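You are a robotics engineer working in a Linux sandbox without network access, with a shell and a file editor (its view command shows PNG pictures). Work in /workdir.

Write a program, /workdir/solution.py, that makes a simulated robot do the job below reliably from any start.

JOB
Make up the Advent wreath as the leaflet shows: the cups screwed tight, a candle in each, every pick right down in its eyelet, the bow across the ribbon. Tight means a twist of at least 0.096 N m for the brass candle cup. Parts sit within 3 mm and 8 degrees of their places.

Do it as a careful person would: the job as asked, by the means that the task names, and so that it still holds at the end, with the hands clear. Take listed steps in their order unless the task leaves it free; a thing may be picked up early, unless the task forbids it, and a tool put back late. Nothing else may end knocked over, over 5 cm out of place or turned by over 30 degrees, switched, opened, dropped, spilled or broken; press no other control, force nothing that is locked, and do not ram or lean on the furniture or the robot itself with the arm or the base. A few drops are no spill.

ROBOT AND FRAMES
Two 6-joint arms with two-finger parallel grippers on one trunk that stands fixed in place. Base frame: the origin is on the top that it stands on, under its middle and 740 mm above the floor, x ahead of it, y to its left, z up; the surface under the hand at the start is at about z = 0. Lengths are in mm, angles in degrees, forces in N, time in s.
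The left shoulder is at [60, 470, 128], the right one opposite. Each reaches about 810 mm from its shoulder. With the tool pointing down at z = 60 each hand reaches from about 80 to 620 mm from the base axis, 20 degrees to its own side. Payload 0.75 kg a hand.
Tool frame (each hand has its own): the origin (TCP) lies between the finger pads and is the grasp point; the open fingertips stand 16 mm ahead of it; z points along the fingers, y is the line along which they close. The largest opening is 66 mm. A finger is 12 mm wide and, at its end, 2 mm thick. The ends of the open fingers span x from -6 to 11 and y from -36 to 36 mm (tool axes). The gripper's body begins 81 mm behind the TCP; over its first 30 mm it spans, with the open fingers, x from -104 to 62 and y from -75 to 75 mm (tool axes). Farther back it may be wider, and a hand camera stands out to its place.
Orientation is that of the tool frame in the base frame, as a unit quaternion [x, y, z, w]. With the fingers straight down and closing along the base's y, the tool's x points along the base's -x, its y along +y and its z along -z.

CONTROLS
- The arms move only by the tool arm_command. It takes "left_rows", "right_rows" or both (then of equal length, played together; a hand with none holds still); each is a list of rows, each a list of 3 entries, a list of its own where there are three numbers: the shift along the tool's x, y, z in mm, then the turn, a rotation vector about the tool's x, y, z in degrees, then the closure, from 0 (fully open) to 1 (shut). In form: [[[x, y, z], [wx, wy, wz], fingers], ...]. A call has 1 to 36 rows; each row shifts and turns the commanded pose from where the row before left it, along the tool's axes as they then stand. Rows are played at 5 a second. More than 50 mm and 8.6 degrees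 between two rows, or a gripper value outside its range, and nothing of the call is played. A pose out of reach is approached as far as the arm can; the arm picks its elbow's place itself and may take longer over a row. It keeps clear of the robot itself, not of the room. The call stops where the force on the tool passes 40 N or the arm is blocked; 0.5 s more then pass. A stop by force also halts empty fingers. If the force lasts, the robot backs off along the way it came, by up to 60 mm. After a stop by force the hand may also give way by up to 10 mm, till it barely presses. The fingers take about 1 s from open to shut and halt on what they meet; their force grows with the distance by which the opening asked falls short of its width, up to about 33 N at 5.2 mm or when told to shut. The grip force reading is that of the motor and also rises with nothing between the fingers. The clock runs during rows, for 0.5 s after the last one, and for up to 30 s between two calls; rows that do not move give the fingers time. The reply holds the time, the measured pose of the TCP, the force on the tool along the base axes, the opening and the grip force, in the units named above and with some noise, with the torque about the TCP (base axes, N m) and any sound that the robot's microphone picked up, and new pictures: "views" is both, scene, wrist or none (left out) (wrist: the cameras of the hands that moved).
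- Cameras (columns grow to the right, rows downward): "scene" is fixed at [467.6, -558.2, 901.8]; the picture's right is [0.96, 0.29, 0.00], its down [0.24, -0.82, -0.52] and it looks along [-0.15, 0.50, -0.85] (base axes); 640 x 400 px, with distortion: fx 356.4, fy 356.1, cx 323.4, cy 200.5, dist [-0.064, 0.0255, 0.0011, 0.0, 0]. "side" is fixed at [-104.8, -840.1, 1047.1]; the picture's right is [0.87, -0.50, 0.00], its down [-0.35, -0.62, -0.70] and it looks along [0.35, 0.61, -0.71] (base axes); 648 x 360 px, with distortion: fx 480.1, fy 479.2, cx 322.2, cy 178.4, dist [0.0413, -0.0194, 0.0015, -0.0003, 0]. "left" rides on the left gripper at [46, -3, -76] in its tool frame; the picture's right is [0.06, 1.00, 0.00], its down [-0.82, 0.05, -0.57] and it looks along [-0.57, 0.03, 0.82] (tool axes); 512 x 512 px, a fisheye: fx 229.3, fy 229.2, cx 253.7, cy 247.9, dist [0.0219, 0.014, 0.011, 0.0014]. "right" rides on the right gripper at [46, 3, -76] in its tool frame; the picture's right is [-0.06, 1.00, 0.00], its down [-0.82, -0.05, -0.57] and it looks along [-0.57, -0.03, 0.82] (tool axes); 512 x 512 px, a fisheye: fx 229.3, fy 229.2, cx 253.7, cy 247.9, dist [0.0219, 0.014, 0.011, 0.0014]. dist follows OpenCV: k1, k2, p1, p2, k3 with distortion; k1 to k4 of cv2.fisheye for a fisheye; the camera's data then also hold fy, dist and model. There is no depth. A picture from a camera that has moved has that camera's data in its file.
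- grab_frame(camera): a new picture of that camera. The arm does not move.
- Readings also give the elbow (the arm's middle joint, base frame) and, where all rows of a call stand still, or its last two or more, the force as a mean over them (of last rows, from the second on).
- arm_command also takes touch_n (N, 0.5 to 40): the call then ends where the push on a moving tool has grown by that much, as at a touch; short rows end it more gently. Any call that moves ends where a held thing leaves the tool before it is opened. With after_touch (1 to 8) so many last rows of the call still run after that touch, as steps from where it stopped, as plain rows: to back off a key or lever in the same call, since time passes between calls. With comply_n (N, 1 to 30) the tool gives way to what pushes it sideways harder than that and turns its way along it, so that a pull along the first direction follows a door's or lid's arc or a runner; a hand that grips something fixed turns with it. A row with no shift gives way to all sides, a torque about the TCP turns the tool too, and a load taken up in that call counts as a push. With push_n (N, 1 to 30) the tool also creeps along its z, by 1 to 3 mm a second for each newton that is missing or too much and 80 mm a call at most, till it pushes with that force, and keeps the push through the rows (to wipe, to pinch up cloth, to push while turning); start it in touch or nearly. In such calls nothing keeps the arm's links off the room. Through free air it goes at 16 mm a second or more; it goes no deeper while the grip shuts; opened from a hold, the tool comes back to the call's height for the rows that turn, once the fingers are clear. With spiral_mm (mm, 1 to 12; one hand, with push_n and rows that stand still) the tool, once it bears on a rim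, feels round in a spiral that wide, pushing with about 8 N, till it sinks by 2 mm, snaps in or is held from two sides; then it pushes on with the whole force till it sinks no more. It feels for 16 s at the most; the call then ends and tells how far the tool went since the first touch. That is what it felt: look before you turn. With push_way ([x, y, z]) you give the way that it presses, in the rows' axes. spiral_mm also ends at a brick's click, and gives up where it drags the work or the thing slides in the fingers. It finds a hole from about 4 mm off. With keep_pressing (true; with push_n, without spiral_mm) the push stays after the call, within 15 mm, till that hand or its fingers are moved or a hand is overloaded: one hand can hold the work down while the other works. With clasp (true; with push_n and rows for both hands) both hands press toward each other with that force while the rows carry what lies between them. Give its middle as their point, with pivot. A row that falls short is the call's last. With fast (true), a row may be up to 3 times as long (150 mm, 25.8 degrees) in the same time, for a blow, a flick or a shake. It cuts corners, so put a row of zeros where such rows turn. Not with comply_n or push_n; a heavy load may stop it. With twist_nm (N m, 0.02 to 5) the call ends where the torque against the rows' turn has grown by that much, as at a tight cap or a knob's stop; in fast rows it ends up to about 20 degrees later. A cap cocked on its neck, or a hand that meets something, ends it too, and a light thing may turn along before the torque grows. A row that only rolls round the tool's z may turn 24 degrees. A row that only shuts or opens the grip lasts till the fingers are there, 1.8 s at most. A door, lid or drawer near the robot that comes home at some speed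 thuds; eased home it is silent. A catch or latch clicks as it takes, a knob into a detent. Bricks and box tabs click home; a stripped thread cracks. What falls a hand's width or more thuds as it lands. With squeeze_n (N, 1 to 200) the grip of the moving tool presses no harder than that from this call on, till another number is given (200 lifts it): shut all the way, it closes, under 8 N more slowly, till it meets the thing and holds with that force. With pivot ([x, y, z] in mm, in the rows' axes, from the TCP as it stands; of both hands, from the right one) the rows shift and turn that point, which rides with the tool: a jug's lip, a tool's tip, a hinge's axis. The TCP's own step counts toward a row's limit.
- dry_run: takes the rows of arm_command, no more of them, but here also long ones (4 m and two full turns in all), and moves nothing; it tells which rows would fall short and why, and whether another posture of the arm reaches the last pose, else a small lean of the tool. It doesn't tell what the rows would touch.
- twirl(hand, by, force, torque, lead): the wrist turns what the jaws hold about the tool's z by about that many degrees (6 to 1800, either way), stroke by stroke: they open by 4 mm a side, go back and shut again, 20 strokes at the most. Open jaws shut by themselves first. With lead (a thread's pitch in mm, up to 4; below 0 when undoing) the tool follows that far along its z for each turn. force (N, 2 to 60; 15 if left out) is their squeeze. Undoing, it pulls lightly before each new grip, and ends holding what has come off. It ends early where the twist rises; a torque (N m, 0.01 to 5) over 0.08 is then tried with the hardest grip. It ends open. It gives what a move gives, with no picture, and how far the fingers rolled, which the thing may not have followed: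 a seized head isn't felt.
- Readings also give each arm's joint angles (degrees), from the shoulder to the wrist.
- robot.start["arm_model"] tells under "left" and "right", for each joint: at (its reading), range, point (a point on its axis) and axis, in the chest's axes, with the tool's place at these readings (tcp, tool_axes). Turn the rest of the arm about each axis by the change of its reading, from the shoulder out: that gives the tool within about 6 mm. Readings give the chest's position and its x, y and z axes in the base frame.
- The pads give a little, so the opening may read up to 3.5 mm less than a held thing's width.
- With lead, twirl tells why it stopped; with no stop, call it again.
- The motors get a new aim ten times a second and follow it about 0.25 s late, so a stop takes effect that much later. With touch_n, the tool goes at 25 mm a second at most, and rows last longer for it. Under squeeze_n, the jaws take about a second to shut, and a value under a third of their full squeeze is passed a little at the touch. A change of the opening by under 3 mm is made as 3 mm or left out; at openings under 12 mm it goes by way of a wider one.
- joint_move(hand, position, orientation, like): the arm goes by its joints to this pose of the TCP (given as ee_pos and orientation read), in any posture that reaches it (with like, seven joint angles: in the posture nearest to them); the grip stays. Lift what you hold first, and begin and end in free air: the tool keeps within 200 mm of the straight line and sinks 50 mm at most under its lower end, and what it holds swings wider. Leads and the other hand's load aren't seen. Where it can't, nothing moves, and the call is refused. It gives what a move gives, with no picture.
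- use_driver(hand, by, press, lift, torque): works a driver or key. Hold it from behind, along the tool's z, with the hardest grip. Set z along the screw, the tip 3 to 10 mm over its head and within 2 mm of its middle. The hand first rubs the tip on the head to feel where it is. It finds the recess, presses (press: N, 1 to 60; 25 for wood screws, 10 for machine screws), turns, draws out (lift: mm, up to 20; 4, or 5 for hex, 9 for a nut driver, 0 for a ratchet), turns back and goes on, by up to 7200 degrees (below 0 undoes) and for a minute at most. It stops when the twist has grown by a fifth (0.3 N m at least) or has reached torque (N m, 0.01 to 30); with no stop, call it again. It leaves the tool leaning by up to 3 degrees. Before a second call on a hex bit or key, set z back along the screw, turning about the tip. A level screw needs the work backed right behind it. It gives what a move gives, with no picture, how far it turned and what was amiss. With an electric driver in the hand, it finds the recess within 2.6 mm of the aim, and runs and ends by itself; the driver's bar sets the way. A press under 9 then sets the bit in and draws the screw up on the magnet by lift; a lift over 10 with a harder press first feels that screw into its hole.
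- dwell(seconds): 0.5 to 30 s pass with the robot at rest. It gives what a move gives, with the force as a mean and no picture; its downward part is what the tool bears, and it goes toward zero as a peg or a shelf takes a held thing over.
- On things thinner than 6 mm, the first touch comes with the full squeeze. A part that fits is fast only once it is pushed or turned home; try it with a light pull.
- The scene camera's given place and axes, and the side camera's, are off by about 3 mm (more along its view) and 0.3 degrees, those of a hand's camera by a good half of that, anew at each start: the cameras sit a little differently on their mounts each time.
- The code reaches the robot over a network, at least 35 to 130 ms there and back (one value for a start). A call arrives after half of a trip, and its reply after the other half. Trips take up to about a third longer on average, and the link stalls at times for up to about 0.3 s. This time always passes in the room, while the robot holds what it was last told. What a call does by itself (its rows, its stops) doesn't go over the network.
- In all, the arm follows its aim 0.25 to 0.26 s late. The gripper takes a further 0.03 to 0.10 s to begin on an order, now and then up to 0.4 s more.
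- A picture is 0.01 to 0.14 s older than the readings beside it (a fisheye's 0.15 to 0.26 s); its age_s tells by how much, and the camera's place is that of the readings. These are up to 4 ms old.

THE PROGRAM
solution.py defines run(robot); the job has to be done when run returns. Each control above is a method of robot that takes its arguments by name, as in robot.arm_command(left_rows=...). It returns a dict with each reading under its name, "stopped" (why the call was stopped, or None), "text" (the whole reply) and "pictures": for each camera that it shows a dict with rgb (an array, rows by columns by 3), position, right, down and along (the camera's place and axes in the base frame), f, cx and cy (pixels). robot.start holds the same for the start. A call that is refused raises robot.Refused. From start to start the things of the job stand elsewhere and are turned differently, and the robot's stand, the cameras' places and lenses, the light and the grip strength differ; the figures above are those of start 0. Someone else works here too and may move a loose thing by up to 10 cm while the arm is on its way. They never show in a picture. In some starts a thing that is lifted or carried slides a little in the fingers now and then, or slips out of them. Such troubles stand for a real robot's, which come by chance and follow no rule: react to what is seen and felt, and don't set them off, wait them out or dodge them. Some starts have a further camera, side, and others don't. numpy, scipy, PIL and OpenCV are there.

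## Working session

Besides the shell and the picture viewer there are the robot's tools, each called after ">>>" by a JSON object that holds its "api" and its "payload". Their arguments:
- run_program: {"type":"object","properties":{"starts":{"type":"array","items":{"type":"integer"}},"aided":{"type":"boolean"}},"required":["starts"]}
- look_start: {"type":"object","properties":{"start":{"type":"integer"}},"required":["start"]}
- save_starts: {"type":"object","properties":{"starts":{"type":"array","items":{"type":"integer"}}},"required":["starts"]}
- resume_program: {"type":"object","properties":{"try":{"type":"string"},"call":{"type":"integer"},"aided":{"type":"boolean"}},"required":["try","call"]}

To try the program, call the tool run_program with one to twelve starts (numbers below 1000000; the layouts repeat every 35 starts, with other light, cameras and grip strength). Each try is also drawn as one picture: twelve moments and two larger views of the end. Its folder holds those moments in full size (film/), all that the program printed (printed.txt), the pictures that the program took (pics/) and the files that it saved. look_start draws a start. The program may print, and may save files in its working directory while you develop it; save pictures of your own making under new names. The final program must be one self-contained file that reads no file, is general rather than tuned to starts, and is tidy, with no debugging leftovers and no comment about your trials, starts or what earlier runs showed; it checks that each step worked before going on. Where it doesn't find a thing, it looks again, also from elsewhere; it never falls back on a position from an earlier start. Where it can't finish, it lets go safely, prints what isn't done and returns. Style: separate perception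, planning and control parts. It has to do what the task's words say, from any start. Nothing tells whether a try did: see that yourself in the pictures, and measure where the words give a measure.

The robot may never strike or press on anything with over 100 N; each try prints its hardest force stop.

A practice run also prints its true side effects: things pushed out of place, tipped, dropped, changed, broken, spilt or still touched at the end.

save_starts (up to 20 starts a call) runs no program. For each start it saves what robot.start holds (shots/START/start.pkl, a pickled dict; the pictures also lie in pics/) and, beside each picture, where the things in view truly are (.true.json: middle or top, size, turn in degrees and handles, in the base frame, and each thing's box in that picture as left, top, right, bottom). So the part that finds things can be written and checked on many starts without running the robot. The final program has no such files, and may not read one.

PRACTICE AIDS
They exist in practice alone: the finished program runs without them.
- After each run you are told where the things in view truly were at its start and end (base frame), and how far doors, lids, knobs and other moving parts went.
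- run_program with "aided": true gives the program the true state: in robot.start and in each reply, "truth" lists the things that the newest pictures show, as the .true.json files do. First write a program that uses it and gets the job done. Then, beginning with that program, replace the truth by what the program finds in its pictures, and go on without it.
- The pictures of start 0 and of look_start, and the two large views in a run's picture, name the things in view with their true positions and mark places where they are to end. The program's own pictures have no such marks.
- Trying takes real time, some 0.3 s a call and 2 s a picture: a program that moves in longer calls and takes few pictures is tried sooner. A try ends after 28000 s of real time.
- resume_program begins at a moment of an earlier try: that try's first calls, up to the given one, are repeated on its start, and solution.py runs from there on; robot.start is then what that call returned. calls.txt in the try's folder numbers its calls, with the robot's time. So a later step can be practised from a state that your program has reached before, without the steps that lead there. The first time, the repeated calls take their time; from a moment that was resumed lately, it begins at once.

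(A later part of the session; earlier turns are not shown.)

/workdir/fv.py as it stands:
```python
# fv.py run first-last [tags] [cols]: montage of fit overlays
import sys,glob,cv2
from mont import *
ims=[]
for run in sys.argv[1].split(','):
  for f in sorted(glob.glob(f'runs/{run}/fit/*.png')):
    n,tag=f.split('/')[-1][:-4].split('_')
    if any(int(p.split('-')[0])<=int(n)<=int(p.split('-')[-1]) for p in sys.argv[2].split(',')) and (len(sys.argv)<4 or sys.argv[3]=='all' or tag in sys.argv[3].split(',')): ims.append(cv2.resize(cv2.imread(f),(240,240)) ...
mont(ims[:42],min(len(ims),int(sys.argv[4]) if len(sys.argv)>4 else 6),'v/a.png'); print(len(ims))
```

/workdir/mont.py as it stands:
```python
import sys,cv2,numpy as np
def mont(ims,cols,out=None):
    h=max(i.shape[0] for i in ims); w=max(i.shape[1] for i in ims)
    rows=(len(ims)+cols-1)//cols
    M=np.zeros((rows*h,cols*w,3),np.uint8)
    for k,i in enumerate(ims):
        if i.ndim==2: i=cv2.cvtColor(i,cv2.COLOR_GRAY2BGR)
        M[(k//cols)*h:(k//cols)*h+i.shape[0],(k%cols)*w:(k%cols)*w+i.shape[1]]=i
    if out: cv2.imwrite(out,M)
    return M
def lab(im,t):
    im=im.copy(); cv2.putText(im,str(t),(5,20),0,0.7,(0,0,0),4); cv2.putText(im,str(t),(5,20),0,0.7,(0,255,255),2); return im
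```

>>> {"api": "run_program", "payload": {"starts": [1,3,4,7], "aided": true}}

```text
start 1: the program ran to its end; ended at 538 s after 328 calls; force stops 0; side effects: aw cup0 is still touched; picture: runs/016_start1/film.png
truly, at the start (base frame, mm): fir ring middle [359.0, -42.0, 32.0], turned 1.0 degrees; advent candle middle [455.0, 168.0, 63.0], turned -90.0 degrees; advent candle middle [454.0, 228.0, 63.0], turned -90.0 degrees; advent candle middle [454.0, 288.0, 63.0], turned -90.0 degrees; advent candle middle [453.0, 348.0, 63.0], turned -90.0 degrees; red bauble pick middle [437.0, -202.0, 40.0], turned -90.0 degrees; pine cone pick middle [438.0, -282.0, 45.0], turned -90.0 degrees; gold bauble pick middle [473.0, -365.0, 38.0], turned -100.0 degrees; gold bauble pick middle [347.0, -203.0, 40.0], turned -90.0 degrees; red bauble pick middle [348.0, -283.0, 40.0], turned -90.0 degrees; pine cone pick middle [349.0, -363.0, 45.0], turned -90.0 degrees; stiff bow pick middle [206.0, -284.0, 30.0], turned 68.0 degrees; brass candle cup middle [344.0, 205.0, 28.0], turned 148.0 degrees; brass candle cup middle [379.0, 327.0, 28.0], turned 170.0 degrees; brass candle cup middle [194.0, 210.0, 28.0], turned 54.0 degrees; brass candle cup middle [217.0, 317.0, 28.0], turned 124.0 degrees
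truly, at the end (base frame, mm): fir ring middle [355.0, -38.0, 32.0], turned 1.0 degrees; advent candle middle [455.0, 168.0, 63.0], turned -90.0 degrees; advent candle middle [454.0, 228.0, 63.0], turned -90.0 degrees; advent candle middle [454.0, 288.0, 63.0], turned -90.0 degrees; advent candle middle [453.0, 348.0, 63.0], turned -90.0 degrees; red bauble pick middle [437.0, -202.0, 40.0], turned -90.0 degrees; pine cone pick middle [523.0, 45.0, 19.0], turned -14.0 degrees; gold bauble pick middle [473.0, -365.0, 38.0], turned -100.0 degrees; gold bauble pick middle [373.0, 43.0, 54.0], turned -46.0 degrees; red bauble pick middle [348.0, -283.0, 40.0], turned -90.0 degrees; pine cone pick middle [349.0, -363.0, 45.0], turned -90.0 degrees; stiff bow pick middle [206.0, -284.0, 30.0], turned 68.0 degrees; brass candle cup middle [423.0, -110.0, 78.0], turned 98.0 degrees; brass candle cup middle [379.0, 327.0, 28.0], turned 170.0 degrees; brass candle cup middle [194.0, 210.0, 28.0], turned 54.0 degrees; brass candle cup middle [217.0, 317.0, 28.0], turned 124.0 degrees

start 3: the program ran to its end; ended at 503 s after 329 calls; force stops 0; side effects: aw cup0 is still touched; picture: runs/016_start3/film.png
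truly, at the start (base frame, mm): fir ring middle [350.0, -16.0, 32.0], turned -89.0 degrees; advent candle middle [429.0, 166.0, 63.0], turned -89.0 degrees; advent candle middle [428.0, 226.0, 63.0], turned -89.0 degrees; advent candle middle [426.0, 286.0, 63.0], turned -89.0 degrees; advent candle middle [425.0, 346.0, 63.0], turned -89.0 degrees; red bauble pick middle [416.0, -205.0, 40.0], turned -89.0 degrees; pine cone pick middle [418.0, -285.0, 45.0], turned -89.0 degrees; gold bauble pick middle [420.0, -365.0, 40.0], turned -89.0 degrees; gold bauble pick middle [326.0, -206.0, 40.0], turned -89.0 degrees; red bauble pick middle [328.0, -286.0, 40.0], turned -89.0 degrees; pine cone pick middle [369.0, -337.0, 43.0], turned -119.0 degrees; stiff bow pick middle [198.0, -299.0, 30.0], turned 100.0 degrees; brass candle cup middle [367.0, 196.0, 28.0], turned -93.0 degrees; brass candle cup middle [367.0, 307.0, 28.0], turned -84.0 degrees; brass candle cup middle [255.0, 197.0, 28.0], turned 73.0 degrees; brass candle cup middle [174.0, 318.0, 28.0], turned -136.0 degrees
truly, at the end (base frame, mm): fir ring middle [347.0, -19.0, 32.0], turned -91.0 degrees; advent candle middle [429.0, 166.0, 63.0], turned -89.0 degrees; advent candle middle [428.0, 226.0, 63.0], turned -89.0 degrees; advent candle middle [426.0, 286.0, 63.0], turned -89.0 degrees; advent candle middle [425.0, 346.0, 63.0], turned -89.0 degrees; red bauble pick middle [416.0, -205.0, 40.0], turned -89.0 degrees; pine cone pick middle [368.0, -111.0, 57.0], turned -77.0 degrees; gold bauble pick middle [420.0, -365.0, 40.0], turned -89.0 degrees; gold bauble pick middle [429.0, -51.0, 55.0], turned -58.0 degrees; red bauble pick middle [328.0, -286.0, 40.0], turned -89.0 degrees;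 pine cone pick middle [369.0, -337.0, 43.0], turned -119.0 degrees; stiff bow pick middle [198.0, -299.0, 30.0], turned 100.0 degrees; brass candle cup middle [278.0, -83.0, 76.0], turned -139.0 degrees; brass candle cup middle [367.0, 307.0, 28.0], turned -84.0 degrees; brass candle cup middle [255.0, 197.0, 28.0], turned 73.0 degrees; brass candle cup middle [174.0, 318.0, 28.0], turned -136.0 degrees

start 4: the program ran to its end; ended at 819 s after 357 calls; force stops 0; side effects: none; picture: runs/016_start4/film.png
truly, at the start (base frame, mm): fir ring middle [353.0, 18.0, 32.0], turned -90.0 degrees; advent candle middle [436.0, 198.0, 63.0], turned -90.0 degrees; advent candle middle [435.0, 258.0, 63.0], turned -90.0 degrees; advent candle middle [435.0, 318.0, 63.0], turned -90.0 degrees; advent candle middle [435.0, 378.0, 63.0], turned -90.0 degrees; red bauble pick middle [416.0, -172.0, 40.0], turned -90.0 degrees; pine cone pick middle [417.0, -252.0, 45.0], turned -90.0 degrees; gold bauble pick middle [417.0, -332.0, 40.0], turned -90.0 degrees; gold bauble pick middle [303.0, -163.0, 38.0], turned -145.0 degrees; red bauble pick middle [306.0, -254.0, 39.0], turned 119.0 degrees; pine cone pick middle [365.0, -314.0, 43.0], turned -64.0 degrees; stiff bow pick middle [162.0, -216.0, 18.0], turned -107.0 degrees; brass candle cup middle [355.0, 207.0, 28.0], turned -9.0 degrees; brass candle cup middle [388.0, 358.0, 28.0], turned 84.0 degrees; brass candle cup middle [262.0, 255.0, 28.0], turned -109.0 degrees; brass candle cup middle [210.0, 331.0, 28.0], turned 64.0 degrees
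truly, at the end (base frame, mm): fir ring middle [353.0, 16.0, 32.0], turned -90.0 degrees; advent candle middle [436.0, 198.0, 63.0], turned -90.0 degrees; advent candle middle [435.0, 258.0, 63.0], turned -90.0 degrees; advent candle middle [435.0, 318.0, 63.0], turned -90.0 degrees; advent candle middle [435.0, 378.0, 63.0], turned -90.0 degrees; red bauble pick middle [321.0, -82.0, 53.0], turned -57.0 degrees; pine cone pick middle [417.0, -252.0, 45.0], turned -90.0 degrees; gold bauble pick middle [417.0, -332.0, 40.0], turned -90.0 degrees; gold bauble pick middle [303.0, -163.0, 38.0], turned -145.0 degrees; red bauble pick middle [272.0, -293.0, 23.0], turned -24.0 degrees; pine cone pick middle [365.0, -314.0, 43.0], turned -64.0 degrees; stiff bow pick middle [87.0, -231.0, 18.0], turned -129.0 degrees; brass candle cup middle [355.0, 207.0, 28.0], turned -9.0 degrees; brass candle cup middle [388.0, 358.0, 28.0], turned 84.0 degrees; brass candle cup middle [262.0, 255.0, 28.0], turned -109.0 degrees; brass candle cup middle [210.0, 331.0, 28.0], turned 64.0 degrees

start 7: the program ran to its end; ended at 371 s after 196 calls; force stops 0; side effects: aw bow is still touched; picture: runs/016_start7/film.png
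truly, at the start (base frame, mm): fir ring middle [382.0, -82.0, 32.0], turned -91.0 degrees; advent candle middle [468.0, 96.0, 63.0], turned -91.0 degrees; advent candle middle [469.0, 156.0, 63.0], turned -91.0 degrees; advent candle middle [470.0, 216.0, 63.0], turned -91.0 degrees; advent candle middle [471.0, 276.0, 63.0], turned -91.0 degrees; red bauble pick middle [442.0, -273.0, 40.0], turned -91.0 degrees; pine cone pick middle [441.0, -353.0, 45.0], turned -91.0 degrees; gold bauble pick middle [460.0, -420.0, 39.0], turned -150.0 degrees; gold bauble pick middle [352.0, -272.0, 40.0], turned -91.0 degrees; red bauble pick middle [351.0, -352.0, 40.0], turned -91.0 degrees; pine cone pick middle [375.0, -412.0, 43.0], turned -148.0 degrees; stiff bow pick middle [184.0, -344.0, 18.0], turned 152.0 degrees; brass candle cup middle [392.0, 93.0, 28.0], turned 63.0 degrees; brass candle cup middle [344.0, 223.0, 28.0], turned -126.0 degrees; brass candle cup middle [308.0, 116.0, 28.0], turned -47.0 degrees; brass candle cup middle [214.0, 272.0, 28.0], turned 178.0 degrees
truly, at the end (base frame, mm): fir ring middle [382.0, -83.0, 32.0], turned -91.0 degrees; advent candle middle [468.0, 96.0, 63.0], turned -91.0 degrees; advent candle middle [469.0, 156.0, 63.0], turned -91.0 degrees; advent candle middle [470.0, 216.0, 63.0], turned -91.0 degrees; advent candle middle [471.0, 276.0, 63.0], turned -91.0 degrees; red bauble pick middle [347.0, -176.0, 54.0], turned -58.0 degrees; pine cone pick middle [441.0, -353.0, 45.0], turned -91.0 degrees; gold bauble pick middle [462.0, -420.0, 39.0], turned -150.0 degrees; gold bauble pick middle [352.0, -272.0, 40.0], turned -91.0 degrees; red bauble pick middle [351.0, -352.0, 40.0], turned -91.0 degrees;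 pine cone pick middle [375.0, -412.0, 43.0], turned -148.0 degrees; stiff bow pick middle [250.0, -52.0, 78.0], turned -91.0 degrees; brass candle cup middle [392.0, 93.0, 28.0], turned 63.0 degrees; brass candle cup middle [344.0, 223.0, 28.0], turned -126.0 degrees; brass candle cup middle [308.0, 116.0, 28.0], turned -47.0 degrees; brass candle cup middle [214.0, 272.0, 28.0], turned 178.0 degrees
```

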